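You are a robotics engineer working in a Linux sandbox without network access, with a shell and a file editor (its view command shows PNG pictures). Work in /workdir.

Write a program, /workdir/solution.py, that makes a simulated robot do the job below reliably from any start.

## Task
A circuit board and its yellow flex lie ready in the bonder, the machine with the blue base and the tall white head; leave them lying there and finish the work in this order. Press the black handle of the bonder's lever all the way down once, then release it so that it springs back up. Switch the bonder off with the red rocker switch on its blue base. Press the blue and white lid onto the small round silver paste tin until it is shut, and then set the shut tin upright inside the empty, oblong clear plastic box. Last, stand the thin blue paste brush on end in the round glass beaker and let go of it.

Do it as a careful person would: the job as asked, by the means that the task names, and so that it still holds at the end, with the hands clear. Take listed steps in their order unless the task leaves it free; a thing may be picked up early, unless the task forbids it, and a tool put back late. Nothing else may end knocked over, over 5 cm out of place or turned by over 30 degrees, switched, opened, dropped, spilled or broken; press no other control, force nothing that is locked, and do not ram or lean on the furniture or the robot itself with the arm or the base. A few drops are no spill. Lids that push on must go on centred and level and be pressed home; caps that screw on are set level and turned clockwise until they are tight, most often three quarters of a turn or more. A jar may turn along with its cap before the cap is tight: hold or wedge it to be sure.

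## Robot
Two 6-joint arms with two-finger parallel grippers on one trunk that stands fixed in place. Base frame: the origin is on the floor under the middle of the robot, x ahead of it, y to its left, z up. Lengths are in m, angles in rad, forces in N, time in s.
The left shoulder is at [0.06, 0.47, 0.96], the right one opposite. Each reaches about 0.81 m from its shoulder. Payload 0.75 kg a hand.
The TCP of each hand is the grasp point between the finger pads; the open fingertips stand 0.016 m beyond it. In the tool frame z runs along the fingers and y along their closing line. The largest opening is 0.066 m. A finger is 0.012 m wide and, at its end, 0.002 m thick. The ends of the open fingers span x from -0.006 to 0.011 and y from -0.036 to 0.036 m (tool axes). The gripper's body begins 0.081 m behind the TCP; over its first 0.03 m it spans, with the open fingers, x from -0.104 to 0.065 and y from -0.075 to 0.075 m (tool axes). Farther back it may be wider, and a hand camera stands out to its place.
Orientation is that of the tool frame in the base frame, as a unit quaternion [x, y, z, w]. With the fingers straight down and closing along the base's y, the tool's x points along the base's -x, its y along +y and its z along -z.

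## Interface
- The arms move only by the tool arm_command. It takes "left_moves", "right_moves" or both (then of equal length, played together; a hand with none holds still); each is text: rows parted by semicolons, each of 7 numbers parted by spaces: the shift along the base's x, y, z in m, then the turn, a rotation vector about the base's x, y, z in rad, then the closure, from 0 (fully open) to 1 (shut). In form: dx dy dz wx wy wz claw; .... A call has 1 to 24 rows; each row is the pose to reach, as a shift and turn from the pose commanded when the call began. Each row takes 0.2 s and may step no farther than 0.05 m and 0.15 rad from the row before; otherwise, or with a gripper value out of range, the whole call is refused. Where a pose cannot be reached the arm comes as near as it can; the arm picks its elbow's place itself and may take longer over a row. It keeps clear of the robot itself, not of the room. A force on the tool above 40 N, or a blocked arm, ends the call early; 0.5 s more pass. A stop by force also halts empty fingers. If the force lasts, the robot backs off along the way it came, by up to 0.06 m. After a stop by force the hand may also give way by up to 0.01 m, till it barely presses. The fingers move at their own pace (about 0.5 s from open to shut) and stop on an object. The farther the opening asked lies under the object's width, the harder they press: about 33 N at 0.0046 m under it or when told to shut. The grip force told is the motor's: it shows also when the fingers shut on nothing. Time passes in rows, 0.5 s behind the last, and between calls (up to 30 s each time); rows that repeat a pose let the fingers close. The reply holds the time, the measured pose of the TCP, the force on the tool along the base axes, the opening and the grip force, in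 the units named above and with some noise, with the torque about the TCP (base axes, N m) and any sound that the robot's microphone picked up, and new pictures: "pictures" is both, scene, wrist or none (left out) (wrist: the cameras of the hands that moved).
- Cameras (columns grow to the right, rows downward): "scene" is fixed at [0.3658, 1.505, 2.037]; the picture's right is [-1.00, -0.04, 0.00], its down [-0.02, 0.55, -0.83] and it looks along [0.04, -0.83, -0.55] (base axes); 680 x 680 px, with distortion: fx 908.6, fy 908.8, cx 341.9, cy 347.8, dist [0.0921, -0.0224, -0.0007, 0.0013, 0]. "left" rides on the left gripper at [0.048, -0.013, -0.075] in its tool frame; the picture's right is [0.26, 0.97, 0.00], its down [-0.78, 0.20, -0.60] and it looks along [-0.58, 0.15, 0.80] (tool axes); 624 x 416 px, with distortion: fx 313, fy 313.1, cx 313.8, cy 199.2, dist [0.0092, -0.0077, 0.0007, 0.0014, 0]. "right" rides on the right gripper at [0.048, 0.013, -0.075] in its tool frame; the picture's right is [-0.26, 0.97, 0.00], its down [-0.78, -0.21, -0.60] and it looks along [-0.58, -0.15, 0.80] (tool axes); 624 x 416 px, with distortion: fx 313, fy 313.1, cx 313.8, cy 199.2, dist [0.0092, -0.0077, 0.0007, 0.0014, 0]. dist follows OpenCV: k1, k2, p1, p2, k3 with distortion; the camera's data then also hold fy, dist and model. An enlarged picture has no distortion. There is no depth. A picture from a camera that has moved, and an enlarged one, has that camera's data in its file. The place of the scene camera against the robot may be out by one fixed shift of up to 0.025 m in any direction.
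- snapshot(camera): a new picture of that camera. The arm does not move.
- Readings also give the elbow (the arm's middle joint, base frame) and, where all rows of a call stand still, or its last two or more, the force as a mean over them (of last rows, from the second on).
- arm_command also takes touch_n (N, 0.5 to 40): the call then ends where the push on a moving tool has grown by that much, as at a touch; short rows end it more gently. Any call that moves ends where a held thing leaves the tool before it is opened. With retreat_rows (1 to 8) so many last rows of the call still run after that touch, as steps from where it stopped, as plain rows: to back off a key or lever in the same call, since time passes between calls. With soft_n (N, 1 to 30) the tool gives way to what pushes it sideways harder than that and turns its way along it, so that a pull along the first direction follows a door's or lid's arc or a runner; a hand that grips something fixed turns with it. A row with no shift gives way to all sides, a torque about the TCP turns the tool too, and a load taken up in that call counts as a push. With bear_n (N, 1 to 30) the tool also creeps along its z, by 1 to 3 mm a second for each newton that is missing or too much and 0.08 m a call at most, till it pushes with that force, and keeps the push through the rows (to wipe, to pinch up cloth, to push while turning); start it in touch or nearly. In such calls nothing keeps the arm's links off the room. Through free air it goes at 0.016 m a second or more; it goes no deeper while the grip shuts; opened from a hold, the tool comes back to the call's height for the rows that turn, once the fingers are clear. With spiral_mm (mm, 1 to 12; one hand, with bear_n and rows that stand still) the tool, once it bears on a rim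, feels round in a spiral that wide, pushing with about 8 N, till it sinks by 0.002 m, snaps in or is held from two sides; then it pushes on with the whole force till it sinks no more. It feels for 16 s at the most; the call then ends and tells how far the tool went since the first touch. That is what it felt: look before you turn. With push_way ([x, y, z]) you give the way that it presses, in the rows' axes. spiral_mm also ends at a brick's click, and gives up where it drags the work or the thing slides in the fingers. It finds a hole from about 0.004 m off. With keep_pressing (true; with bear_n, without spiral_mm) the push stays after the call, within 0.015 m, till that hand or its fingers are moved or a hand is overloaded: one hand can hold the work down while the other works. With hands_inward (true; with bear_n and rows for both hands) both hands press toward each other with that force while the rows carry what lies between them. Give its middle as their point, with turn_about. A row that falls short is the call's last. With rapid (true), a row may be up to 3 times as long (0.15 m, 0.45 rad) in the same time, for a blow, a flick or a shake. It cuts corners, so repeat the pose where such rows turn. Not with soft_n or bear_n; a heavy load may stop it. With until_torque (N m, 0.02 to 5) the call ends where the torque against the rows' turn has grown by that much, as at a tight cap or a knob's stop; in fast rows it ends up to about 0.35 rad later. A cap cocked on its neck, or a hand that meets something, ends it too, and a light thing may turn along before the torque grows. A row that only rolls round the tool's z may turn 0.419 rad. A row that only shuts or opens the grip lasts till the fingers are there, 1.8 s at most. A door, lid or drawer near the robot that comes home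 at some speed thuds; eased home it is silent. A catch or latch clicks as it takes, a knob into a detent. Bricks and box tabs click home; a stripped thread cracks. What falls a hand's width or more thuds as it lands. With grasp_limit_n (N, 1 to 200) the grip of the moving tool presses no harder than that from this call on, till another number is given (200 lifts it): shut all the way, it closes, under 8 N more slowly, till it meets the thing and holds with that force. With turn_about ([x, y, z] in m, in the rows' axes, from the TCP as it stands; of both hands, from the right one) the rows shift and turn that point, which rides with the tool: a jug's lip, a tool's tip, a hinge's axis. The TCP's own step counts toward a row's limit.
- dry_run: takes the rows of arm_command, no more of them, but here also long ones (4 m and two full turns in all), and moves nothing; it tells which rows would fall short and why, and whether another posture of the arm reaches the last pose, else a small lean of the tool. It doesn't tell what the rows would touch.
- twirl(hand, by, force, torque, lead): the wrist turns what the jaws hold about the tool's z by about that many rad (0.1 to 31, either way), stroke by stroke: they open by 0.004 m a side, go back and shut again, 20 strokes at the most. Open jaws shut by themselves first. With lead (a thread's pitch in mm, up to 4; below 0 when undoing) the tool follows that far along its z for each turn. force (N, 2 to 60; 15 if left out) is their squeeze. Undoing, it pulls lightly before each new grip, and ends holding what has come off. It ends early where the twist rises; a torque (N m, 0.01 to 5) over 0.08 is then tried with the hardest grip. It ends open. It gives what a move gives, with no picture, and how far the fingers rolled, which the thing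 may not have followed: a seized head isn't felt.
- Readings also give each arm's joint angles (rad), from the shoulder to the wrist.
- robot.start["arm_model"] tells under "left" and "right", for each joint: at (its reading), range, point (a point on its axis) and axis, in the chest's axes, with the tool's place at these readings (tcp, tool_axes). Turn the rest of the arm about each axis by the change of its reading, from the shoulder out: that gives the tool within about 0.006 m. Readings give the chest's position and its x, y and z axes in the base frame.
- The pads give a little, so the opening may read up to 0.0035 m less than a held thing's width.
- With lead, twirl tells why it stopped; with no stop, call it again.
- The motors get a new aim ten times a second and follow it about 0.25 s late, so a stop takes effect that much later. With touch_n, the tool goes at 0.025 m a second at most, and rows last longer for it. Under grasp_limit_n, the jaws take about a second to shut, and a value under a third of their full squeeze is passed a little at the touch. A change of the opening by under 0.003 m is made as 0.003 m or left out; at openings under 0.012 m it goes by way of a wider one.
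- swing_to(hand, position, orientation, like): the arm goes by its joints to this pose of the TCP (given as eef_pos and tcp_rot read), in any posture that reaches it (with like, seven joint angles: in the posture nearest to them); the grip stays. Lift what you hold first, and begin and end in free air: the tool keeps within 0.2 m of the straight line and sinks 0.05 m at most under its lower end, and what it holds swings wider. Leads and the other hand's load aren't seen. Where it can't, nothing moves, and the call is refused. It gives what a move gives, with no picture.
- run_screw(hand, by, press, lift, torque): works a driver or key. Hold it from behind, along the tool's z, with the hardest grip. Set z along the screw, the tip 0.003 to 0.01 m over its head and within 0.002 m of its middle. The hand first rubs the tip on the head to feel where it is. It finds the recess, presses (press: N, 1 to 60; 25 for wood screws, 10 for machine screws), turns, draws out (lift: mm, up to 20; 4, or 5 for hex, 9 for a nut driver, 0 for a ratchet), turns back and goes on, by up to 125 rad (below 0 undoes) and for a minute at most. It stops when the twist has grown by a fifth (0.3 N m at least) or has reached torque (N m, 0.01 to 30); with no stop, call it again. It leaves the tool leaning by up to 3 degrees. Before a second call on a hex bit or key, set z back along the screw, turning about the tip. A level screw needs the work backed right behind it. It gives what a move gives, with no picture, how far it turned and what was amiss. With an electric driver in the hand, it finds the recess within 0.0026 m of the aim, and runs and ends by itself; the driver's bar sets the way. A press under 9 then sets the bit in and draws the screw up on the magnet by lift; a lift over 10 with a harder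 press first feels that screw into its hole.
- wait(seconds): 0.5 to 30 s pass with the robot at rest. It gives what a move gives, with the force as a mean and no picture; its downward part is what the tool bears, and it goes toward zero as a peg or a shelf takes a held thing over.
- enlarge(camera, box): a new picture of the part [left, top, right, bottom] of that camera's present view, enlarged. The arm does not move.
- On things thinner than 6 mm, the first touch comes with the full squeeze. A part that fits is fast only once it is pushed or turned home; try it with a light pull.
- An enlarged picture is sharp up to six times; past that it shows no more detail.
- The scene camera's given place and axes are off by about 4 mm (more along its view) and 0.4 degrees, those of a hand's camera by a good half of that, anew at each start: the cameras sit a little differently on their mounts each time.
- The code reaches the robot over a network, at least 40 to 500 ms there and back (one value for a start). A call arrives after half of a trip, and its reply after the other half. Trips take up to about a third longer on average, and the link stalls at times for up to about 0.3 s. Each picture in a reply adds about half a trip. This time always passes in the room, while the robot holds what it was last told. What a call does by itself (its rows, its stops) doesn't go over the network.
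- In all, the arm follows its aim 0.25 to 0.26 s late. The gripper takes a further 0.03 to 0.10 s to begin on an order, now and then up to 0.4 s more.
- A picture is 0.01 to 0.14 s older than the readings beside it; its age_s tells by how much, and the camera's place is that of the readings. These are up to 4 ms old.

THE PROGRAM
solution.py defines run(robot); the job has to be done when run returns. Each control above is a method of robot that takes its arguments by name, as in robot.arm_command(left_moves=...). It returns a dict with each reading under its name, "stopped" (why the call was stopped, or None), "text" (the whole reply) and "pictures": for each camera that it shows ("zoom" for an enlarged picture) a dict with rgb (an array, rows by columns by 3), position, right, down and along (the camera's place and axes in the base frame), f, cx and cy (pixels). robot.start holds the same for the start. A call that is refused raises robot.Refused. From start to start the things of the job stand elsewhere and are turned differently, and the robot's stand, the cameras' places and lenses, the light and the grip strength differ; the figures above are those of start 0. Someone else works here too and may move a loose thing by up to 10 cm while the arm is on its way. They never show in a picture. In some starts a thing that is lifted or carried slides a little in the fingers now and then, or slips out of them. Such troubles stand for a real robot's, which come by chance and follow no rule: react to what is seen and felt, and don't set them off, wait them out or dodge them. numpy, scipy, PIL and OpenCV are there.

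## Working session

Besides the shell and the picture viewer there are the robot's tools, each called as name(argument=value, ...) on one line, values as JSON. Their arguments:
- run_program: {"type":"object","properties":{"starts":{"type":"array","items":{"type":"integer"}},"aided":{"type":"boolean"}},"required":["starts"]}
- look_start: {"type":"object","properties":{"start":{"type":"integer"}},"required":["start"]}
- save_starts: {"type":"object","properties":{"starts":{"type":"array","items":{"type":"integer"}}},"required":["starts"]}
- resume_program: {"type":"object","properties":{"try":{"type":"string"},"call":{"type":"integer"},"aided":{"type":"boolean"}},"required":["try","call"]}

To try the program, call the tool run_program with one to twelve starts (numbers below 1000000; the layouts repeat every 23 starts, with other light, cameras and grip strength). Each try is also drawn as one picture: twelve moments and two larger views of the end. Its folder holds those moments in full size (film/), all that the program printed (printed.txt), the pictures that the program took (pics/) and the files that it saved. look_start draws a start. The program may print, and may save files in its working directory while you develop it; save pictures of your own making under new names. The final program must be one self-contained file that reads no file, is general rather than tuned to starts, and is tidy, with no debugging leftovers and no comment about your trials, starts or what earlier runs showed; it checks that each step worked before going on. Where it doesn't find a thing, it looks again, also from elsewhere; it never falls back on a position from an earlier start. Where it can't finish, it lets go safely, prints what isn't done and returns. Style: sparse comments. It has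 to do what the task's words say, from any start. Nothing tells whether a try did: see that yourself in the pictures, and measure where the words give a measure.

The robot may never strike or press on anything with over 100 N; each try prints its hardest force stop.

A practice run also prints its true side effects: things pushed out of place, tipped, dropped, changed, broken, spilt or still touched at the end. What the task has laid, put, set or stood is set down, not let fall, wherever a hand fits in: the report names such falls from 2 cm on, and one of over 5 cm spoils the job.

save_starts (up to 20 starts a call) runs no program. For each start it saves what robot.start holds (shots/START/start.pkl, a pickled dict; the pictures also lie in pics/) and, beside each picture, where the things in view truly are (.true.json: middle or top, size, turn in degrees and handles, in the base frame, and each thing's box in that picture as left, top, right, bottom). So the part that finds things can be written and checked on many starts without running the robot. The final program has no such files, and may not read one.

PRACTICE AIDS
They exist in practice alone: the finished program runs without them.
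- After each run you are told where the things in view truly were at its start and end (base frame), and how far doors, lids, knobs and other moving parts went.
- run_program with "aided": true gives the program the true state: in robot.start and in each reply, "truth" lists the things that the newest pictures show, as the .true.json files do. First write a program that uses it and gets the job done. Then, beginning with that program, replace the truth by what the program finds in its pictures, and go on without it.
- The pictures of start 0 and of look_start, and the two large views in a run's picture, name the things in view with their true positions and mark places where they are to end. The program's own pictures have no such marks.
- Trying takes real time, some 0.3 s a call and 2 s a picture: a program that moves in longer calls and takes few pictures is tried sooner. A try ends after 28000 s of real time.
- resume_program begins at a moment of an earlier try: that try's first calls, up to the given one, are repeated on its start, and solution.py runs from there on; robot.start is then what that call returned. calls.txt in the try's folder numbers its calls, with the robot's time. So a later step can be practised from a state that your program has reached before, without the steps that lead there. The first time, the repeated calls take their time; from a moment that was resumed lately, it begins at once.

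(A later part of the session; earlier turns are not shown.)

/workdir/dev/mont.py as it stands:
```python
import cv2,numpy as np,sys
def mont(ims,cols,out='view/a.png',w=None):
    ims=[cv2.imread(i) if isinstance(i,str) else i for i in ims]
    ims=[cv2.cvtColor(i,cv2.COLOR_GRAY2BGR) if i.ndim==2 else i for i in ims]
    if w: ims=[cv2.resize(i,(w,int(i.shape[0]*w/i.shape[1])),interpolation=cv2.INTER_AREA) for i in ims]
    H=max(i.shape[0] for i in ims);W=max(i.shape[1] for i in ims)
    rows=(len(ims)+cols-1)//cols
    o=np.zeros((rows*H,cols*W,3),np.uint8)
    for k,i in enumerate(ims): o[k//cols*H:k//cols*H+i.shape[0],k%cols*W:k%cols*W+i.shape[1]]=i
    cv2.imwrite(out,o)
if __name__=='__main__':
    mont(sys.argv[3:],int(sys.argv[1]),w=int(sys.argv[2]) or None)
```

run_program(starts=[500020,500021,500022,500023,500024,500025,500026,500027,500028,500040,500041,500042])

```text
start 500020: the program ran to its end; ended at 410 s after 192 calls; force stops 0; side effects: none; picture: runs/034_start500020/film.png
truly, at the start (base frame, m): bonder lever middle [0.588, 0.165, 1.205], turned to -0.0 degrees (shut 0.0, open 62.0); bonder heater switch middle [0.575, 0.44, 0.906], turned to 9.0 degrees (shut -9.0, open 9.0); bonding paste tin middle [0.482, 0.085, 0.858], turned -66.0 degrees; chip box top [0.474, 0.322, 0.854], turned 96.0 degrees; paste brush middle [0.422, -0.097, 0.855], turned 3.0 degrees; lab beaker middle [0.509, -0.308, 0.897], turned -35.0 degrees; heat tape roll middle [0.39, 0.61, 0.855], turned -90.0 degrees; lidded parts box middle [0.474, 0.322, 0.88], turned 96.0 degrees; test button middle [0.606, -0.425, 0.894], slid to -0.0 (shut 0.0, open 0.003); clear tape roll middle [0.39, 0.73, 0.856], turned -90.0 degrees; curled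 end of the flex middle [0.512, 0.651, 0.851], turned to 1.3 degrees (shut 0.0, open 80.0); middle of the flex middle [0.525, 0.65, 0.85], turned to 0.0 degrees (shut 0.0, open 80.0); driver flex middle [0.538, 0.649, 0.85], turned 175.0 degrees; bonder head middle [0.66, 0.25, 1.021], slid to 0.0 (shut 0.0, open 0.043)
truly, at the end (base frame, m): bonder lever middle [0.588, 0.165, 1.205], turned to -0.0 degrees (shut 0.0, open 62.0); bonder heater switch middle [0.575, 0.44, 0.906], turned to -9.0 degrees (shut -9.0, open 9.0); bonding paste tin middle [0.476, 0.321, 0.862], turned 138.0 degrees; chip box top [0.474, 0.322, 0.854], turned 96.0 degrees; paste brush middle [0.514, -0.28, 0.95], turned 81.0 degrees; lab beaker middle [0.509, -0.308, 0.897], turned -35.0 degrees; lidded parts box middle [0.474, 0.322, 0.88], turned 96.0 degrees; paste tin lid middle [0.476, 0.321, 0.869], turned 115.0 degrees; test button middle [0.606, -0.425, 0.894], slid to -0.0 (shut 0.0, open 0.003); bonder head middle [0.66, 0.25, 1.021], slid to 0.0 (shut 0.0, open 0.043)
truly, parts that move: bonder lever turns from 0 (shut) to 62 (open) degrees: -0 at the start, -0 to 62 on the way, -0 at the end; bonder heater switch turns from -9 (shut) to 9 (open) degrees: 9 at the start, -9 to 9 on the way, -9 at the end; test button slides from 0 (shut) to 3 (open) mm: -0 at the start, -0 to -0 on the way, -0 at the end; curled end of the flex turns from 0 (shut) to 80 (open) degrees: 1.3 at the start, 1.3 to 1.3 on the way, 1.3 at the end; middle of the flex turns from 0 (shut) to 80 (open) degrees: 0 at the start, 0 to 0 on the way, 0 at the end; bonder head slides from 0 (shut) to 43 (open) mm: 0 at the start, 0 to 43 on the way, 0 at the end; preheater dial turns from 0 (shut) to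 270 (open) degrees: 0 at the start, 0 to 0 on the way, 0 at the end; tester lid turns from 0 (shut) to 100 (open) degrees: 100 at the start, 100 to 100 on the way, 100 at the end
All steps are done.

start 500021: the program ran to its end; ended at 324 s after 182 calls; force stops 0; side effects: none; picture: runs/034_start500021/film.png
truly, at the start (base frame, m): bonder lever middle [0.638, 0.165, 1.205], turned to -0.0 degrees (shut 0.0, open 62.0); bonder heater switch middle [0.625, 0.44, 0.906], turned to 9.0 degrees (shut -9.0, open 9.0); bonding paste tin middle [0.465, 0.136, 0.858], turned 163.0 degrees; chip box top [0.472, 0.286, 0.854], turned -118.0 degrees; paste brush middle [0.425, -0.083, 0.855], turned 65.0 degrees; lab beaker middle [0.45, -0.282, 0.897], turned 64.0 degrees; heat tape roll middle [0.44, 0.61, 0.855], turned -90.0 degrees; lidded parts box middle [0.472, 0.286, 0.88], turned -118.0 degrees; clear tape roll middle [0.44, 0.73, 0.856], turned -90.0 degrees; curled end of the flex middle [0.562, 0.651, 0.851], turned to 1.3 degrees (shut 0.0, open 80.0); test button middle [0.656, -0.425, 0.894], slid to -0.0 (shut 0.0, open 0.003); middle of the flex middle [0.575, 0.65, 0.85], turned to 0.0 degrees (shut 0.0, open 80.0)
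truly, at the end (base frame, m): bonder lever middle [0.638, 0.165, 1.205], turned to -0.0 degrees (shut 0.0, open 62.0); bonder heater switch middle [0.625, 0.44, 0.906], turned to -9.0 degrees (shut -9.0, open 9.0); bonding paste tin middle [0.474, 0.283, 0.862], turned -167.0 degrees; chip box top [0.472, 0.286, 0.854], turned -118.0 degrees; paste brush middle [0.455, -0.251, 0.951], turned 80.0 degrees; lab beaker middle [0.45, -0.282, 0.897], turned 64.0 degrees; heat tape roll middle [0.44, 0.61, 0.855], turned -90.0 degrees; lidded parts box middle [0.472, 0.286, 0.88], turned -118.0 degrees; paste tin lid middle [0.474, 0.283, 0.869], turned 9.0 degrees; test button middle [0.656, -0.425, 0.894], slid to -0.0 (shut 0.0, open 0.003)
truly, parts that move: bonder lever turns from 0 (shut) to 62 (open) degrees: -0 at the start, -0 to 62 on the way, -0 at the end; bonder heater switch turns from -9 (shut) to 9 (open) degrees: 9 at the start, -9 to 9 on the way, -9 at the end; curled end of the flex turns from 0 (shut) to 80 (open) degrees: 1.3 at the start, 1.3 to 1.3 on the way, 1.3 at the end; test button slides from 0 (shut) to 3 (open) mm: -0 at the start, -0 to -0 on the way, -0 at the end; middle of the flex turns from 0 (shut) to 80 (open) degrees: 0 at the start, 0 to 0 on the way, 0 at the end; preheater dial turns from 0 (shut) to 270 (open) degrees: 0 at the start, 0 to 0 on the way, 0 at the end; tester power switch turns from -9 (shut) to 9 (open) degrees: -9 at the start, -9 to -9 on the way, -9 at the end; bonder head slides from 0 (shut) to 43 (open) mm: 0 at the start, 0 to 43 on the way, 0 at the end
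All steps are done.

start 500022: the program ran to its end; ended at 362 s after 203 calls; force stops 0; side effects: none; picture: runs/034_start500022/film.png
truly, at the start (base frame, m): bonder lever middle [0.588, 0.165, 1.205], turned to -0.0 degrees (shut 0.0, open 62.0); bonder heater switch middle [0.575, 0.44, 0.906], turned to 9.0 degrees (shut -9.0, open 9.0); bonding paste tin middle [0.431, -0.01, 0.858], turned 9.0 degrees; chip box top [0.389, 0.168, 0.854], turned -110.0 degrees; paste brush middle [0.369, -0.156, 0.855], turned -94.0 degrees; lab beaker middle [0.479, -0.219, 0.897], turned -147.0 degrees; heat tape roll middle [0.39, 0.61, 0.855], turned -90.0 degrees; test button middle [0.606, -0.425, 0.894], slid to -0.0 (shut 0.0, open 0.003); clear tape roll middle [0.39, 0.73, 0.856], turned -90.0 degrees; curled end of the flex middle [0.512, 0.651, 0.851], turned to 1.3 degrees (shut 0.0, open 80.0); middle of the flex middle [0.525, 0.65, 0.85], turned to 0.0 degrees (shut 0.0, open 80.0); lidded parts box middle [0.389, 0.168, 0.88], turned -110.0 degrees; driver flex middle [0.538, 0.649, 0.85], turned 175.0 degrees; bonder head middle [0.66, 0.25, 1.021], slid to 0.0 (shut 0.0, open 0.043)
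truly, at the end (base frame, m): bonder lever middle [0.588, 0.165, 1.205], turned to -0.0 degrees (shut 0.0, open 62.0); bonder heater switch middle [0.575, 0.44, 0.906], turned to -9.0 degrees (shut -9.0, open 9.0); bonding paste tin middle [0.389, 0.166, 0.862], turned 82.0 degrees; chip box top [0.389, 0.168, 0.854], turned -110.0 degrees; paste brush middle [0.483, -0.11, 0.951], turned 86.0 degrees; lab beaker middle [0.479, -0.138, 0.897], turned -143.0 degrees; heat tape roll middle [0.39, 0.61, 0.855], turned -90.0 degrees; clear tape roll middle [0.39, 0.73, 0.856], turned -90.0 degrees; curled end of the flex middle [0.512, 0.651, 0.851], turned to 1.3 degrees (shut 0.0, open 80.0); middle of the flex middle [0.525, 0.65, 0.85], turned to 0.0 degrees (shut 0.0, open 80.0); lidded parts box middle [0.389, 0.168, 0.88], turned -110.0 degrees; driver flex middle [0.538, 0.649, 0.85], turned 175.0 degrees; paste tin lid middle [0.389, 0.166, 0.869], turned 28.0 degrees; bonder head middle [0.66, 0.25, 1.021], slid to 0.0 (shut 0.0, open 0.043)
truly, parts that move: bonder lever turns from 0 (shut) to 62 (open) degrees: -0 at the start, -0 to 62 on the way, -0 at the end; bonder heater switch turns from -9 (shut) to 9 (open) degrees: 9 at the start, -9 to 9 on the way, -9 at the end; test button slides from 0 (shut) to 3 (open) mm: -0 at the start, -0 to -0 on the way, -0 at the end; curled end of the flex turns from 0 (shut) to 80 (open) degrees: 1.3 at the start, 1.3 to 1.3 on the way, 1.3 at the end; middle of the flex turns from 0 (shut) to 80 (open) degrees: 0 at the start, 0 to 0 on the way, 0 at the end; bonder head slides from 0 (shut) to 43 (open) mm: 0 at the start, 0 to 43 on the way, 0 at the end; preheater dial turns from 0 (shut) to 270 (open) degrees: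 0 at the start, 0 to 0 on the way, 0 at the end; tester lid turns from 0 (shut) to 100 (open) degrees: 100 at the start, 100 to 100 on the way, 100 at the end
All steps are done.

start 500023: the program ran to its end; ended at 300 s after 178 calls; force stops 0; side effects: none; picture: runs/034_start500023/film.png
truly, at the start (base frame, m): bonder lever middle [0.538, 0.215, 1.205], turned to -0.0 degrees (shut 0.0, open 62.0); bonder heater switch middle [0.525, 0.49, 0.906], turned to 9.0 degrees (shut -9.0, open 9.0); bonding paste tin middle [0.418, 0.189, 0.858], turned 6.0 degrees; chip box top [0.316, 0.279, 0.854], turned -99.0 degrees; paste brush middle [0.305, 0.064, 0.855], turned -75.0 degrees; lab beaker middle [0.415, -0.236, 0.897], turned 82.0 degrees; lidded parts box middle [0.316, 0.279, 0.88], turned -99.0 degrees; heat tape roll middle [0.34, 0.66, 0.855], turned -90.0 degrees; bonder head middle [0.61, 0.3, 1.021], slid to 0.0 (shut 0.0, open 0.043); test button middle [0.556, -0.375, 0.894], slid to -0.0 (shut 0.0, open 0.003); hot bar middle [0.61, 0.3, 0.976], slid to -0.0 (shut 0.0, open 0.003); driver flex middle [0.592, 0.313, 0.913], turned -90.0 degrees; middle of the flex middle [0.592, 0.3, 0.913], turned to 0.0 degrees (shut 0.0, open 80.0); preheater dial middle [0.511, -0.7, 0.884], turned to 0.0 degrees (shut 0.0, open 270.0); curled end of the flex middle [0.592, 0.287, 0.915], turned to 1.3 degrees (shut 0.0, open 80.0); clear tape roll middle [0.34, 0.78, 0.856], turned -90.0 degrees
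truly, at the end (base frame, m): bonder lever middle [0.538, 0.215, 1.205], turned to -0.0 degrees (shut 0.0, open 62.0); bonder heater switch middle [0.525, 0.49, 0.906], turned to -9.0 degrees (shut -9.0, open 9.0); bonding paste tin middle [0.316, 0.276, 0.862], turned 32.0 degrees; chip box top [0.316, 0.279, 0.854], turned -99.0 degrees; paste brush middle [0.419, -0.204, 0.95], turned 82.0 degrees; lab beaker middle [0.415, -0.236, 0.897], turned 81.0 degrees; lidded parts box middle [0.316, 0.279, 0.88], turned -99.0 degrees; paste tin lid middle [0.316, 0.276, 0.869], turned -64.0 degrees; heat tape roll middle [0.34, 0.66, 0.855], turned -90.0 degrees; bonder head middle [0.61, 0.3, 1.021], slid to 0.0 (shut 0.0, open 0.043); test button middle [0.556, -0.375, 0.894], slid to -0.0 (shut 0.0, open 0.003); hot bar middle [0.61, 0.3, 0.976], slid to -0.0 (shut 0.0, open 0.003); driver flex middle [0.592, 0.313, 0.913], turned -90.0 degrees; middle of the flex middle [0.592, 0.3, 0.913], turned to 0.0 degrees (shut 0.0, open 80.0); preheater dial middle [0.511, -0.7, 0.884], turned to 0.0 degrees (shut 0.0, open 270.0); curled end of the flex middle [0.592, 0.287, 0.915], turned to 1.3 degrees (shut 0.0, open 80.0)
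truly, parts that move: bonder lever turns from 0 (shut) to 62 (open) degrees: -0 at the start, -0 to 62 on the way, -0 at the end; bonder heater switch turns from -9 (shut) to 9 (open) degrees: 9 at the start, -9 to 9 on the way, -9 at the end; bonder head slides from 0 (shut) to 43 (open) mm: 0 at the start, 0 to 43 on the way, 0 at the end; test button slides from 0 (shut) to 3 (open) mm: -0 at the start, -0 to -0 on the way, -0 at the end; hot bar slides from 0 (shut) to 3 (open) mm: -0 at the start, -0 to 0.9 on the way, -0 at the end; middle of the flex turns from 0 (shut) to 80 (open) degrees: 0 at the start, 0 to 0 on the way, 0 at the end; preheater dial turns from 0 (shut) to 270 (open) degrees: 0 at the start, 0 to 0 on the way, 0 at the end; curled end of the flex turns from 0 (shut) to 80 (open) degrees: 1.3 at the start, 1.3 to 1.3 on the way, 1.3 at the end
All steps are done.

start 500024: the program ran to its end; ended at 337 s after 178 calls; force stops 0; side effects: none; picture: runs/034_start500024/film.png
truly, at the start (base frame, m): bonder lever middle [0.588, 0.165, 1.205], turned to -0.0 degrees (shut 0.0, open 62.0); bonder heater switch middle [0.575, 0.44, 0.906], turned to 9.0 degrees (shut -9.0, open 9.0); bonding paste tin middle [0.461, 0.141, 0.858], turned 34.0 degrees; chip box top [0.42, 0.291, 0.854], turned -74.0 degrees; paste brush middle [0.421, -0.027, 0.855], turned 96.0 degrees; lab beaker middle [0.43, -0.267, 0.897], turned 157.0 degrees; heat tape roll middle [0.39, 0.61, 0.855], turned -90.0 degrees; lidded parts box middle [0.42, 0.291, 0.88], turned -74.0 degrees; test button middle [0.606, -0.425, 0.894], slid to -0.0 (shut 0.0, open 0.003); clear tape roll middle [0.39, 0.73, 0.856], turned -90.0 degrees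; curled end of the flex middle [0.512, 0.651, 0.851], turned to 1.3 degrees (shut 0.0, open 80.0); middle of the flex middle [0.525, 0.65, 0.85], turned to 0.0 degrees (shut 0.0, open 80.0); driver flex middle [0.538, 0.649, 0.85], turned 175.0 degrees; bonder head middle [0.66, 0.25, 1.021], slid to 0.0 (shut 0.0, open 0.043)
truly, at the end (base frame, m): bonder lever middle [0.588, 0.165, 1.205], turned to -0.0 degrees (shut 0.0, open 62.0); bonder heater switch middle [0.575, 0.44, 0.906], turned to -9.0 degrees (shut -9.0, open 9.0); chip box top [0.42, 0.291, 0.854], turned -74.0 degrees; paste brush middle [0.43, -0.237, 0.951], turned 80.0 degrees; lab beaker middle [0.43, -0.267, 0.897], turned 157.0 degrees; heat tape roll middle [0.39, 0.61, 0.855], turned -90.0 degrees; lidded parts box middle [0.42, 0.291, 0.88], turned -74.0 degrees; paste tin lid middle [0.421, 0.288, 0.869], turned 99.0 degrees; clear tape roll middle [0.39, 0.73, 0.856], turned -90.0 degrees; test button middle [0.606, -0.425, 0.894], slid to -0.0 (shut 0.0, open 0.003); curled end of the flex middle [0.512, 0.651, 0.851], turned to 1.3 degrees (shut 0.0, open 80.0); middle of the flex middle [0.525, 0.65, 0.85], turned to 0.0 degrees (shut 0.0, open 80.0); driver flex middle [0.538, 0.649, 0.85], turned 175.0 degrees; bonder head middle [0.66, 0.25, 1.021], slid to 0.0 (shut 0.0, open 0.043)
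truly, parts that move: bonder lever turns from 0 (shut) to 62 (open) degrees: -0 at the start, -0 to 62 on the way, -0 at the end; bonder heater switch turns from -9 (shut) to 9 (open) degrees: 9 at the start, -9 to 9 on the way, -9 at the end; test button slides from 0 (shut) to 3 (open) mm: -0 at the start, -0 to -0 on the way, -0 at the end; curled end of the flex turns from 0 (shut) to 80 (open) degrees: 1.3 at the start, 1.3 to 1.3 on the way, 1.3 at the end; middle of the flex turns from 0 (shut) to 80 (open) degrees: 0 at the start, 0 to 0 on the way, 0 at the end; bonder head slides from 0 (shut) to 43 (open) mm: 0 at the start, 0 to 43 on the way, 0 at the end; preheater dial turns from 0 (shut) to 270 (open) degrees: 0 at the start, 0 to 0 on the way, 0 at the end; tester lid turns from 0 (shut) to 100 (open) degrees: 100 at the start, 100 to 100 on the way, 100 at the end
All steps are done.

start 500025: the program ran to its end; ended at 430 s after 206 calls; force stops 0; side effects: none; picture: runs/034_start500025/film.png
truly, at the start (base frame, m): bonder lever middle [0.588, 0.165, 1.205], turned to -0.0 degrees (shut 0.0, open 62.0); bonder heater switch middle [0.575, 0.44, 0.906], turned to 9.0 degrees (shut -9.0, open 9.0); bonding paste tin middle [0.5, 0.08, 0.858], turned -90.0 degrees; chip box top [0.414, 0.203, 0.854], turned 145.0 degrees; paste brush middle [0.39, -0.058, 0.855], turned -127.0 degrees; lab beaker middle [0.424, -0.238, 0.897], turned 160.0 degrees; heat tape roll middle [0.39, 0.61, 0.855], turned -90.0 degrees; lidded parts box middle [0.414, 0.203, 0.88], turned 145.0 degrees; test button middle [0.606, -0.425, 0.894], slid to -0.0 (shut 0.0, open 0.003); clear tape roll middle [0.39, 0.73, 0.856], turned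 -90.0 degrees; curled end of the flex middle [0.512, 0.651, 0.851], turned to 1.3 degrees (shut 0.0, open 80.0); middle of the flex middle [0.525, 0.65, 0.85], turned to 0.0 degrees (shut 0.0, open 80.0); driver flex middle [0.538, 0.649, 0.85], turned 175.0 degrees; bonder head middle [0.66, 0.25, 1.021], slid to 0.0 (shut 0.0, open 0.043)
truly, at the end (base frame, m): bonder lever middle [0.588, 0.165, 1.205], turned to -0.0 degrees (shut 0.0, open 62.0); bonder heater switch middle [0.575, 0.44, 0.906], turned to -9.0 degrees (shut -9.0, open 9.0); chip box top [0.414, 0.203, 0.854], turned 145.0 degrees; paste brush middle [0.421, -0.207, 0.951], turned 81.0 degrees; lab beaker middle [0.424, -0.238, 0.897], turned 160.0 degrees; heat tape roll middle [0.39, 0.61, 0.855], turned -90.0 degrees; lidded parts box middle [0.414, 0.203, 0.88], turned 145.0 degrees; clear tape roll middle [0.39, 0.73, 0.856], turned -90.0 degrees; test button middle [0.606, -0.425, 0.894], slid to -0.0 (shut 0.0, open 0.003); paste tin lid middle [0.416, 0.201, 0.869], turned -65.0 degrees; curled end of the flex middle [0.512, 0.651, 0.851], turned to 1.3 degrees (shut 0.0, open 80.0); middle of the flex middle [0.525, 0.65, 0.85], turned to 0.0 degrees (shut 0.0, open 80.0); driver flex middle [0.538, 0.649, 0.85], turned 175.0 degrees; bonder head middle [0.66, 0.25, 1.021], slid to 0.0 (shut 0.0, open 0.043)
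truly, parts that move: bonder lever turns from 0 (shut) to 62 (open) degrees: -0 at the start, -0 to 62 on the way, -0 at the end; bonder heater switch turns from -9 (shut) to 9 (open) degrees: 9 at the start, -9 to 9 on the way, -9 at the end; test button slides from 0 (shut) to 3 (open) mm: -0 at the start, -0 to -0 on the way, -0 at the end; curled end of the flex turns from 0 (shut) to 80 (open) degrees: 1.3 at the start, 1.3 to 1.3 on the way, 1.3 at the end; middle of the flex turns from 0 (shut) to 80 (open) degrees: 0 at the start, 0 to 0 on the way, 0 at the end; bonder head slides from 0 (shut) to 43 (open) mm: 0 at the start, 0 to 43 on the way, 0 at the end; preheater dial turns from 0 (shut) to 270 (open) degrees: 0 at the start, 0 to 0 on the way, 0 at the end; tester lid turns from 0 (shut) to 100 (open) degrees: 100 at the start, 100 to 100 on the way, 100 at the end
All steps are done.

start 500026: the program ran to its end; ended at 360 s after 189 calls; force stops 0; side effects: none; picture: runs/034_start500026/film.png
truly, at the start (base frame, m): bonder lever middle [0.538, 0.215, 1.205], turned to -0.0 degrees (shut 0.0, open 62.0); bonder heater switch middle [0.525, 0.49, 0.906], turned to 9.0 degrees (shut -9.0, open 9.0); bonding paste tin middle [0.38, 0.121, 0.858], turned 169.0 degrees; chip box top [0.352, 0.273, 0.854], turned -128.0 degrees; paste brush middle [0.375, -0.072, 0.855], turned 2.0 degrees; lab beaker middle [0.364, -0.177, 0.897], turned -167.0 degrees; lidded parts box middle [0.352, 0.273, 0.88], turned -128.0 degrees; heat tape roll middle [0.34, 0.66, 0.855], turned -90.0 degrees; bonder head middle [0.61, 0.3, 1.021], slid to 0.0 (shut 0.0, open 0.043); test button middle [0.556, -0.375, 0.894], slid to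 -0.0 (shut 0.0, open 0.003); hot bar middle [0.61, 0.3, 0.976], slid to -0.0 (shut 0.0, open 0.003); driver flex middle [0.592, 0.313, 0.913], turned -90.0 degrees; curled end of the flex middle [0.462, 0.701, 0.851], turned to 1.3 degrees (shut 0.0, open 80.0); middle of the flex middle [0.592, 0.3, 0.913], turned to 0.0 degrees (shut 0.0, open 80.0); curled end of the flex middle [0.592, 0.287, 0.915], turned to 1.3 degrees (shut 0.0, open 80.0); middle of the flex middle [0.475, 0.7, 0.85], turned to 0.0 degrees (shut 0.0, open 80.0)
truly, at the end (base frame, m): bonder lever middle [0.538, 0.215, 1.205], turned to -0.0 degrees (shut 0.0, open 62.0); bonder heater switch middle [0.525, 0.49, 0.906], turned to -9.0 degrees (shut -9.0, open 9.0); bonding paste tin middle [0.353, 0.272, 0.862], turned 165.0 degrees; chip box top [0.352, 0.273, 0.854], turned -128.0 degrees; paste brush middle [0.371, -0.148, 0.951], turned 80.0 degrees; lab beaker middle [0.364, -0.177, 0.897], turned -167.0 degrees; lidded parts box middle [0.352, 0.273, 0.88], turned -128.0 degrees; paste tin lid middle [0.353, 0.272, 0.869], turned -48.0 degrees; heat tape roll middle [0.34, 0.66, 0.855], turned -90.0 degrees; bonder head middle [0.61, 0.3, 1.021], slid to 0.0 (shut 0.0, open 0.043); hot bar middle [0.61, 0.3, 0.976], slid to -0.0 (shut 0.0, open 0.003); driver flex middle [0.592, 0.313, 0.913], turned -90.0 degrees; middle of the flex middle [0.592, 0.3, 0.913], turned to 0.0 degrees (shut 0.0, open 80.0); curled end of the flex middle [0.462, 0.701, 0.851], turned to 1.3 degrees (shut 0.0, open 80.0); curled end of the flex middle [0.592, 0.287, 0.915], turned to 1.3 degrees (shut 0.0, open 80.0); middle of the flex middle [0.475, 0.7, 0.85], turned to 0.0 degrees (shut 0.0, open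 80.0)
truly, parts that move: bonder lever turns from 0 (shut) to 62 (open) degrees: -0 at the start, -0 to 62 on the way, -0 at the end; bonder heater switch turns from -9 (shut) to 9 (open) degrees: 9 at the start, -9 to 9 on the way, -9 at the end; bonder head slides from 0 (shut) to 43 (open) mm: 0 at the start, 0 to 43 on the way, 0 at the end; test button slides from 0 (shut) to 3 (open) mm: -0 at the start, -0 to -0 on the way, -0 at the end; hot bar slides from 0 (shut) to 3 (open) mm: -0 at the start, -0 to 0.9 on the way, -0 at the end; curled end of the flex turns from 0 (shut) to 80 (open) degrees: 1.3 at the start, 1.3 to 1.3 on the way, 1.3 at the end; middle of the flex turns from 0 (shut) to 80 (open) degrees: 0 at the start, 0 to 0 on the way, 0 at the end; curled end of the flex turns from 0 (shut) to 80 (open) degrees: 1.3 at the start, 1.3 to 1.3 on the way, 1.3 at the end
All steps are done.

start 500027: the program ran to its end; ended at 462 s after 217 calls; force stops 0; side effects: none; picture: runs/034_start500027/film.png
truly, at the start (base frame, m): bonder lever middle [0.588, 0.215, 1.205], turned to -0.0 degrees (shut 0.0, open 62.0); bonder heater switch middle [0.575, 0.49, 0.906], turned to 9.0 degrees (shut -9.0, open 9.0); bonding paste tin middle [0.495, 0.082, 0.858], turned 9.0 degrees; chip box top [0.411, 0.39, 0.854], turned -20.0 degrees; paste brush middle [0.372, 0.125, 0.855], turned 114.0 degrees; lab beaker middle [0.422, -0.182, 0.897], turned -137.0 degrees; lidded parts box middle [0.411, 0.39, 0.88], turned -20.0 degrees; heat tape roll middle [0.39, 0.66, 0.855], turned -90.0 degrees; test button middle [0.606, -0.375, 0.894], slid to -0.0 (shut 0.0, open 0.003); bonder head middle [0.66, 0.3, 1.021],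 slid to 0.0 (shut 0.0, open 0.043); hot bar middle [0.66, 0.3, 0.976], slid to -0.0 (shut 0.0, open 0.003); curled end of the flex middle [0.512, 0.701, 0.851], turned to 1.3 degrees (shut 0.0, open 80.0); clear tape roll middle [0.39, 0.78, 0.856], turned -90.0 degrees; preheater dial middle [0.561, -0.7, 0.884], turned to 0.0 degrees (shut 0.0, open 270.0); middle of the flex middle [0.525, 0.7, 0.85], turned to 0.0 degrees (shut 0.0, open 80.0); job card middle [0.4, -0.78, 0.85], turned -87.0 degrees
truly, at the end (base frame, m): bonder lever middle [0.588, 0.215, 1.205], turned to -0.0 degrees (shut 0.0, open 62.0); bonder heater switch middle [0.575, 0.49, 0.906], turned to -9.0 degrees (shut -9.0, open 9.0); chip box top [0.411, 0.39, 0.854], turned -20.0 degrees; paste brush middle [0.428, -0.154, 0.95], turned 76.0 degrees; lab beaker middle [0.422, -0.182, 0.897], turned -137.0 degrees; lidded parts box middle [0.411, 0.39, 0.88], turned -20.0 degrees; paste tin lid middle [0.414, 0.388, 0.869], turned -8.0 degrees; heat tape roll middle [0.39, 0.66, 0.855], turned -90.0 degrees; test button middle [0.606, -0.375, 0.894], slid to -0.0 (shut 0.0, open 0.003); bonder head middle [0.66, 0.3, 1.021], slid to 0.0 (shut 0.0, open 0.043); hot bar middle [0.66, 0.3, 0.976], slid to -0.0 (shut 0.0, open 0.003); curled end of the flex middle [0.512, 0.701, 0.851], turned to 1.3 degrees (shut 0.0, open 80.0); clear tape roll middle [0.39, 0.78, 0.856], turned -90.0 degrees; preheater dial middle [0.561, -0.7, 0.884], turned to 0.0 degrees (shut 0.0, open 270.0); middle of the flex middle [0.525, 0.7, 0.85], turned to 0.0 degrees (shut 0.0, open 80.0)
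truly, parts that move: bonder lever turns from 0 (shut) to 62 (open) degrees: -0 at the start, -0 to 62 on the way, -0 at the end; bonder heater switch turns from -9 (shut) to 9 (open) degrees: 9 at the start, -9 to 9 on the way, -9 at the end; test button slides from 0 (shut) to 3 (open) mm: -0 at the start, -0 to -0 on the way, -0 at the end; bonder head slides from 0 (shut) to 43 (open) mm: 0 at the start, 0 to 43 on the way, 0 at the end; hot bar slides from 0 (shut) to 3 (open) mm: -0 at the start, -0 to 0.9 on the way, -0 at the end; curled end of the flex turns from 0 (shut) to 80 (open) degrees: 1.3 at the start, 1.3 to 1.3 on the way, 1.3 at the end; preheater dial turns from 0 (shut) to 270 (open) degrees: 0 at the start, 0 to 0 on the way, 0 at the end; middle of the flex turns from 0 (shut) to 80 (open) degrees: 0 at the start, 0 to 0 on the way, 0 at the end
All steps are done.

start 500028: the program ran to its end; ended at 537 s after 298 calls; force stops 0; side effects: none; picture: runs/034_start500028/film.png
truly, at the start (base frame, m): bonder lever middle [0.588, 0.165, 1.205], turned to -0.0 degrees (shut 0.0, open 62.0); bonder heater switch middle [0.575, 0.44, 0.906], turned to 9.0 degrees (shut -9.0, open 9.0); bonding paste tin middle [0.491, 0.2, 0.858], turned -88.0 degrees; chip box top [0.435, 0.368, 0.854], turned 178.0 degrees; paste brush middle [0.347, -0.079, 0.855], turned 87.0 degrees; lab beaker middle [0.427, -0.263, 0.897], turned -158.0 degrees; lidded parts box middle [0.435, 0.368, 0.88], turned 178.0 degrees; heat tape roll middle [0.39, 0.61, 0.855], turned -90.0 degrees; test button middle [0.606, -0.425, 0.894], slid to -0.0 (shut 0.0, open 0.003); clear tape roll middle [0.39, 0.73, 0.856], turned -90.0 degrees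; curled end of the flex middle [0.512, 0.651, 0.851], turned to 1.3 degrees (shut 0.0, open 80.0); middle of the flex middle [0.525, 0.65, 0.85], turned to 0.0 degrees (shut 0.0, open 80.0); driver flex middle [0.538, 0.649, 0.85], turned 175.0 degrees; bonder head middle [0.66, 0.25, 1.021], slid to 0.0 (shut 0.0, open 0.043)
truly, at the end (base frame, m): bonder lever middle [0.588, 0.165, 1.205], turned to -0.0 degrees (shut 0.0, open 62.0); bonder heater switch middle [0.575, 0.44, 0.906], turned to -9.0 degrees (shut -9.0, open 9.0); bonding paste tin middle [0.49, 0.2, 0.858], turned -87.0 degrees; chip box top [0.435, 0.368, 0.854], turned 178.0 degrees; paste brush middle [0.347, -0.079, 0.855], turned 87.0 degrees; lab beaker middle [0.427, -0.263, 0.897], turned -158.0 degrees; lidded parts box middle [0.435, 0.368, 0.88], turned 178.0 degrees; heat tape roll middle [0.39, 0.61, 0.855], turned -90.0 degrees; test button middle [0.606, -0.425, 0.894], slid to -0.0 (shut 0.0, open 0.003); clear tape roll middle [0.39, 0.73, 0.856], turned -90.0 degrees; curled end of the flex middle [0.512, 0.651, 0.851], turned to 1.3 degrees (shut 0.0, open 80.0); middle of the flex middle [0.525, 0.65, 0.85], turned to 0.0 degrees (shut 0.0, open 80.0); driver flex middle [0.538, 0.649, 0.85], turned 175.0 degrees; bonder head middle [0.66, 0.25, 1.021], slid to 0.0 (shut 0.0, open 0.043)
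truly, parts that move: bonder lever turns from 0 (shut) to 62 (open) degrees: -0 at the start, -0 to 62 on the way, -0 at the end; bonder heater switch turns from -9 (shut) to 9 (open) degrees: 9 at the start, -9 to 9 on the way, -9 at the end; test button slides from 0 (shut) to 3 (open) mm: -0 at the start, -0 to -0 on the way, -0 at the end; curled end of the flex turns from 0 (shut) to 80 (open) degrees: 1.3 at the start, 1.3 to 1.3 on the way, 1.3 at the end; middle of the flex turns from 0 (shut) to 80 (open) degrees: 0 at the start, 0 to 0 on the way, 0 at the end; bonder head slides from 0 (shut) to 43 (open) mm: 0 at the start, 0 to 43 on the way, 0 at the end; preheater dial turns from 0 (shut) to 270 (open) degrees: 0 at the start, 0 to 0 on the way, 0 at the end; tester lid turns from 0 (shut) to 100 (open) degrees: 100 at the start, 100 to 100 on the way, 100 at the end
Trouble: left arm: stopped in row 6 (left hand): the held thing left the tool; the commanded pose is now the measured one
Trouble: the lid is not in the fingers
Trouble: the lid is not to be found
Trouble: the lid is not to be found
Trouble: the lid is not to be found
Trouble: the lid is not to be found
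Trouble: the lid is not to be found
Trouble: the lid is not to be found
Not done: shut the tin; set the tin in the box; stand the brush in the beaker

start 500040: the program ran to its end; ended at 355 s after 182 calls; force stops 0; side effects: none; picture: runs/034_start500040/film.png
truly, at the start (base frame, m): bonder lever middle [0.588, 0.165, 1.205], turned to -0.0 degrees (shut 0.0, open 62.0); bonder heater switch middle [0.575, 0.44, 0.906], turned to 9.0 degrees (shut -9.0, open 9.0); bonding paste tin middle [0.463, 0.187, 0.858], turned -117.0 degrees; chip box top [0.39, 0.342, 0.854], turned 139.0 degrees; paste brush middle [0.394, 0.043, 0.855], turned 57.0 degrees; lab beaker middle [0.377, -0.248, 0.897], turned 63.0 degrees; lidded parts box middle [0.39, 0.342, 0.88], turned 139.0 degrees; heat tape roll middle [0.39, 0.61, 0.855], turned -90.0 degrees; test button middle [0.606, -0.425, 0.894], slid to -0.0 (shut 0.0, open 0.003); clear tape roll middle [0.39, 0.73, 0.856], turned -90.0 degrees; curled end of the flex middle [0.512, 0.651, 0.851], turned to 1.3 degrees (shut 0.0, open 80.0); middle of the flex middle [0.525, 0.65, 0.85], turned to 0.0 degrees (shut 0.0, open 80.0); driver flex middle [0.538, 0.649, 0.85], turned 175.0 degrees; bonder head middle [0.66, 0.25, 1.021], slid to 0.0 (shut 0.0, open 0.043)
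truly, at the end (base frame, m): bonder lever middle [0.588, 0.165, 1.205], turned to -0.0 degrees (shut 0.0, open 62.0); bonder heater switch middle [0.575, 0.44, 0.906], turned to -9.0 degrees (shut -9.0, open 9.0); bonding paste tin middle [0.393, 0.341, 0.862], turned 58.0 degrees; chip box top [0.39, 0.342, 0.854], turned 139.0 degrees; paste brush middle [0.38, -0.217, 0.951], turned 76.0 degrees; lab beaker middle [0.377, -0.248, 0.897], turned 63.0 degrees; lidded parts box middle [0.39, 0.342, 0.88], turned 139.0 degrees; paste tin lid middle [0.393, 0.341, 0.869], turned 166.0 degrees; heat tape roll middle [0.39, 0.61, 0.855], turned -90.0 degrees; clear tape roll middle [0.39, 0.73, 0.856], turned -90.0 degrees; test button middle [0.606, -0.425, 0.894], slid to -0.0 (shut 0.0, open 0.003); curled end of the flex middle [0.512, 0.651, 0.851], turned to 1.3 degrees (shut 0.0, open 80.0); middle of the flex middle [0.525, 0.65, 0.85], turned to 0.0 degrees (shut 0.0, open 80.0); driver flex middle [0.538, 0.649, 0.85], turned 175.0 degrees; bonder head middle [0.66, 0.25, 1.021], slid to 0.0 (shut 0.0, open 0.043)
truly, parts that move: bonder lever turns from 0 (shut) to 62 (open) degrees: -0 at the start, -0 to 62 on the way, -0 at the end; bonder heater switch turns from -9 (shut) to 9 (open) degrees: 9 at the start, -9 to 9 on the way, -9 at the end; test button slides from 0 (shut) to 3 (open) mm: -0 at the start, -0 to -0 on the way, -0 at the end; curled end of the flex turns from 0 (shut) to 80 (open) degrees: 1.3 at the start, 1.3 to 1.3 on the way, 1.3 at the end; middle of the flex turns from 0 (shut) to 80 (open) degrees: 0 at the start, 0 to 0 on the way, 0 at the end; bonder head slides from 0 (shut) to 43 (open) mm: 0 at the start, 0 to 43 on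 the way, 0 at the end; preheater dial turns from 0 (shut) to 270 (open) degrees: 0 at the start, 0 to 0 on the way, 0 at the end; tester lid turns from 0 (shut) to 100 (open) degrees: 100 at the start, 100 to 100 on the way, 100 at the end
All steps are done.

start 500041: the program ran to its end; ended at 363 s after 181 calls; force stops 0; side effects: none; picture: runs/034_start500041/film.png
truly, at the start (base frame, m): bonder lever middle [0.588, 0.165, 1.205], turned to -0.0 degrees (shut 0.0, open 62.0); bonder heater switch middle [0.575, 0.44, 0.906], turned to 9.0 degrees (shut -9.0, open 9.0); bonding paste tin middle [0.492, 0.07, 0.858], turned 152.0 degrees; chip box top [0.396, 0.284, 0.854], turned -53.0 degrees; paste brush middle [0.416, -0.005, 0.855], turned 95.0 degrees; lab beaker middle [0.399, -0.251, 0.897], turned 31.0 degrees; heat tape roll middle [0.39, 0.61, 0.855], turned -90.0 degrees; lidded parts box middle [0.396, 0.284, 0.88], turned -53.0 degrees; test button middle [0.606, -0.425, 0.894], slid to -0.0 (shut 0.0, open 0.003); clear tape roll middle [0.39, 0.73, 0.856], turned -90.0 degrees; curled end of the flex middle [0.512, 0.651, 0.851], turned to 1.3 degrees (shut 0.0, open 80.0); middle of the flex middle [0.525, 0.65, 0.85], turned to 0.0 degrees (shut 0.0, open 80.0); driver flex middle [0.538, 0.649, 0.85], turned 175.0 degrees
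truly, at the end (base frame, m): bonder lever middle [0.588, 0.165, 1.205], turned to -0.0 degrees (shut 0.0, open 62.0); bonder heater switch middle [0.575, 0.44, 0.906], turned to -9.0 degrees (shut -9.0, open 9.0); bonding paste tin middle [0.399, 0.281, 0.862], turned -137.0 degrees; chip box top [0.397, 0.284, 0.854], turned -53.0 degrees; paste brush middle [0.404, -0.22, 0.951], turned 78.0 degrees; lab beaker middle [0.399, -0.251, 0.897], turned 30.0 degrees; heat tape roll middle [0.39, 0.61, 0.855], turned -90.0 degrees; lidded parts box middle [0.397, 0.284, 0.88], turned -53.0 degrees; paste tin lid middle [0.399, 0.281, 0.869], turned 5.0 degrees; test button middle [0.606, -0.425, 0.894], slid to -0.0 (shut 0.0, open 0.003)
truly, parts that move: bonder lever turns from 0 (shut) to 62 (open) degrees: -0 at the start, -0 to 62 on the way, -0 at the end; bonder heater switch turns from -9 (shut) to 9 (open) degrees: 9 at the start, -9 to 9 on the way, -9 at the end; test button slides from 0 (shut) to 3 (open) mm: -0 at the start, -0 to -0 on the way, -0 at the end; curled end of the flex turns from 0 (shut) to 80 (open) degrees: 1.3 at the start, 1.3 to 1.3 on the way, 1.3 at the end; middle of the flex turns from 0 (shut) to 80 (open) degrees: 0 at the start, 0 to 0 on the way, 0 at the end; preheater dial turns from 0 (shut) to 270 (open) degrees: 0 at the start, 0 to 0 on the way, 0 at the end; tester lid turns from 0 (shut) to 100 (open) degrees: 100 at the start, 100 to 100 on the way, 100 at the end; tester power switch turns from -9 (shut) to 9 (open) degrees: -9 at the start, -9 to -9 on the way, -9 at the end
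All steps are done.

start 500042: the program ran to its end; ended at 490 s after 296 calls; force stops 0; side effects: none; picture: runs/034_start500042/film.png
truly, at the start (base frame, m): bonder lever middle [0.538, 0.215, 1.205], turned to -0.0 degrees (shut 0.0, open 62.0); bonder heater switch middle [0.525, 0.49, 0.906], turned to 9.0 degrees (shut -9.0, open 9.0); bonding paste tin middle [0.425, 0.212, 0.858], turned -179.0 degrees; chip box top [0.401, 0.356, 0.854], turned -93.0 degrees; paste brush middle [0.311, 0.097, 0.855], turned -63.0 degrees; lab beaker middle [0.343, -0.219, 0.897], turned 157.0 degrees; lidded parts box middle [0.401, 0.356, 0.88], turned -93.0 degrees; heat tape roll middle [0.34, 0.66, 0.855], turned -90.0 degrees; test button middle [0.556, -0.375, 0.894], slid to -0.0 (shut 0.0, open 0.003); bonder head middle [0.61, 0.3, 1.021], slid to 0.0 (shut 0.0, open 0.043); hot bar middle [0.61, 0.3, 0.976], slid to -0.0 (shut 0.0, open 0.003); driver flex middle [0.592, 0.313, 0.913], turned -90.0 degrees; preheater dial middle [0.511, -0.7, 0.884], turned to 0.0 degrees (shut 0.0, open 270.0); middle of the flex middle [0.592, 0.3, 0.913], turned to 0.0 degrees (shut 0.0, open 80.0); clear tape roll middle [0.34, 0.78, 0.856], turned -90.0 degrees; job card middle [0.35, -0.78, 0.85], turned -87.0 degrees
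truly, at the end (base frame, m): bonder lever middle [0.538, 0.215, 1.205], turned to -0.0 degrees (shut 0.0, open 62.0); bonder heater switch middle [0.525, 0.49, 0.906], turned to -9.0 degrees (shut -9.0, open 9.0); bonding paste tin middle [0.402, 0.354, 0.862], turned -138.0 degrees; chip box top [0.402, 0.356, 0.854], turned -93.0 degrees; paste brush middle [0.347, -0.189, 0.951], turned 80.0 degrees; lab beaker middle [0.343, -0.219, 0.897], turned 157.0 degrees; lidded parts box middle [0.402, 0.356, 0.88], turned -93.0 degrees; paste tin lid middle [0.402, 0.354, 0.869], turned 62.0 degrees; heat tape roll middle [0.34, 0.66, 0.855], turned -90.0 degrees; test button middle [0.556, -0.375, 0.894], slid to -0.0 (shut 0.0, open 0.003); bonder head middle [0.61, 0.3, 1.021], slid to 0.0 (shut 0.0, open 0.043); hot bar middle [0.61, 0.3, 0.976], slid to -0.0 (shut 0.0, open 0.003); preheater dial middle [0.511, -0.7, 0.884], turned to 0.0 degrees (shut 0.0, open 270.0); driver flex middle [0.592, 0.313, 0.913], turned -90.0 degrees; middle of the flex middle [0.592, 0.3, 0.913], turned to 0.0 degrees (shut 0.0, open 80.0); job card middle [0.35, -0.78, 0.85], turned -87.0 degrees
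truly, parts that move: bonder lever turns from 0 (shut) to 62 (open) degrees: -0 at the start, -0 to 62 on the way, -0 at the end; bonder heater switch turns from -9 (shut) to 9 (open) degrees: 9 at the start, -9 to 9 on the way, -9 at the end; test button slides from 0 (shut) to 3 (open) mm: -0 at the start, -0 to -0 on the way, -0 at the end; bonder head slides from 0 (shut) to 43 (open) mm: 0 at the start, 0 to 0 on the way, 0 at the end; hot bar slides from 0 (shut) to 3 (open) mm: -0 at the start, -0 to -0 on the way, -0 at the end; preheater dial turns from 0 (shut) to 270 (open) degrees: 0 at the start, 0 to 0 on the way, 0 at the end; middle of the flex turns from 0 (shut) to 80 (open) degrees: 0 at the start, 0 to 0 on the way, 0 at the end; tester lid turns from 0 (shut) to 100 (open) degrees: 100 at the start, 100 to 100 on the way, 100 at the end
Trouble: the lid does not go home
Trouble: left arm: stopped in row 6 (left hand): the held thing left the tool; the commanded pose is now the measured one
Trouble: the shut tin is not in the fingers
All steps are done.
```

View /workdir/runs/034_start500028/film.png

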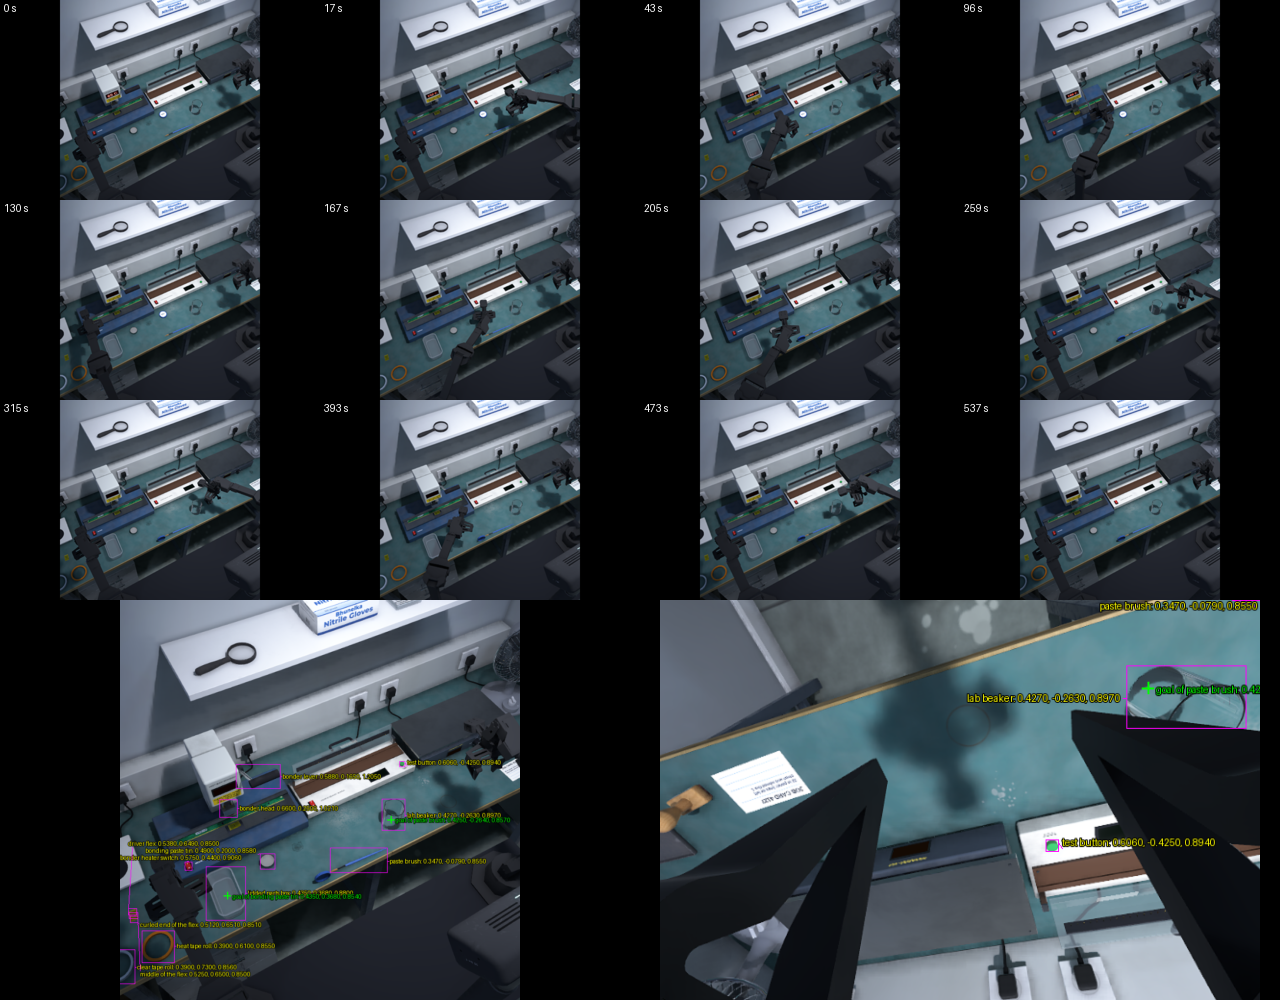

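```bash
cd /workdir && ls runs/034_start500028/pics | grep png | tr '\n' ' '; ls runs/034_start500028/film; sed -n 78,100p runs/034_start500028/calls.txt | cut -c1-150; echo; sed -n 34,56p runs/034_start500042/calls.txt | cut -c1-120
```

```text
000_left.png 000_right.png 000_scene.png 001_scene.png 003_right.png 005_right.png 008_right.png 010_right.png 013_right.png 015_right.png 017_right.png 020_right.png 024_left.png 026_left.png 029_left.png 031_left.png 034_left.png 036_left.png 039_left.png 041_left.png 045_left.png 062_left.png 068_zoom.png 079_zoom.png 083_right.png 084_zoom.png 091_left.png 092_zoom.png 094_zoom.png 101_zoom.png 103_zoom.png 106_zoom.png 109_zoom.png 111_zoom.png 112_zoom.png 119_zoom.png 125_zoom.png 128_zoom.png 132_left.png 134_left.png 135_scene.png 137_left.png 139_left.png 141_left.png 144_left.png 146_left.png 148_left.png 150_left.png 153_left.png 156_right.png 159_right.png 161_right.png 163_right.png 165_right.png 167_right.png 168_scene.png 171_left.png 173_left.png 175_left.png 178_left.png 180_left.png 182_left.png 184_left.png 186_left.png 190_right.png 192_right.png 194_right.png 196_right.png 198_right.png 201_right.png 202_scene.png 205_left.png 207_left.png 209_left.png 211_left.png 214_left.png 216_left.png 218_left.png 220_left.png 224_right.png 226_right.png 228_right.png 230_right.png 232_right.png 234_right.png 235_scene.png 238_left.png 240_left.png 242_left.png 244_left.png 246_left.png 249_left.png 251_left.png 253_left.png 256_right.png 258_right.png 261_right.png 263_right.png 265_right.png 267_right.png 268_scene.png 271_left.png 273_left.png 275_left.png 277_left.png 279_left.png 282_left.png 284_left.png 286_left.png 289_right.png 291_right.png 293_right.png 296_right.png 298_right.png 300_right.png 301_scene.png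 304_left.png 306_left.png 308_left.png 310_left.png 312_left.png 314_left.png 317_left.png 319_left.png 322_right.png 324_right.png 326_right.png 328_right.png 330_right.png 333_right.png 00_0s.png
01_17s.png
02_43s.png
03_96s.png
04_130s.png
05_167s.png
06_205s.png
07_259s.png
08_315s.png
09_393s.png
10_473s.png
11_537s.png
78 164.1 s arm_command
79 165.5 s arm_command
80 166.9 s arm_command
81 168.2 s arm_command
82 168.3 s enlarge
83 169.7 s arm_command
84 169.8 s enlarge
85 171.2 s arm_command
86 173.0 s arm_command
87 173.1 s enlarge
88 177.0 s arm_command
89 177.1 s enlarge
90 179.2 s arm_command
91 179.3 s enlarge
92 179.5 s enlarge
93 181.2 s arm_command
94 182.7 s arm_command
95 184.1 s arm_command
96 185.4 s arm_command
97 186.8 s arm_command
98 186.9 s enlarge
99 188.5 s arm_command
100 189.7 s arm_command

34 49.0 s snapshot
35 73.9 s arm_command
36 77.6 s arm_command
37 77.8 s snapshot
38 80.0 s arm_command
39 82.7 s arm_command
40 88.2 s arm_command
41 89.0 s arm_command
42 93.7 s arm_command
43 95.0 s arm_command
44 96.3 s arm_command
45 97.8 s arm_command
46 103.4 s arm_command
47 106.0 s arm_command
48 107.9 s arm_command
49 108.1 s snapshot
50 114.0 s arm_command
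51 115.9 s arm_command
52 117.6 s arm_command
53 117.8 s enlarge
54 119.5 s arm_command
55 121.4 s arm_command
56 123.5 s arm_command
```

```bash
cd /workdir && export PYTHONPATH=$PYTHONPATH:dev && python3 - <<'E'
from util import *
d='runs/034_start500028/pics/'
ims=[]
for n in ('101_zoom','103_zoom','106_zoom','109_zoom','111_zoom','112_zoom','119_zoom','125_zoom','128_zoom','132_left','134_left','137_left','141_left','144_left','146_left','148_left','150_left','153_left','156_right'):
    im=cv2.imread(d+n+'.png');cv2.putText(im,n,(5,25),0,.9,(0,255,0),2);ims.append(im)
s=cv2.imread(d+'135_scene.png');ims.append(cv2.resize(s[400:520,240:420],(624,416),interpolation=cv2.INTER_CUBIC))
mont(ims,4,w=400)
E
sed -n 100,116p runs/034_start500028/calls.txt
```

```text
100 189.7 s arm_command
101 190.9 s arm_command
102 192.1 s arm_command
103 193.3 s arm_command
104 193.3 s enlarge
105 194.6 s arm_command
106 196.4 s arm_command
107 196.4 s enlarge
108 199.3 s arm_command
109 201.6 s arm_command
110 201.7 s snapshot
111 204.8 s arm_command
112 204.9 s snapshot
113 205.5 s snapshot
114 208.8 s arm_command
115 208.9 s snapshot
116 212.1 s arm_command
```

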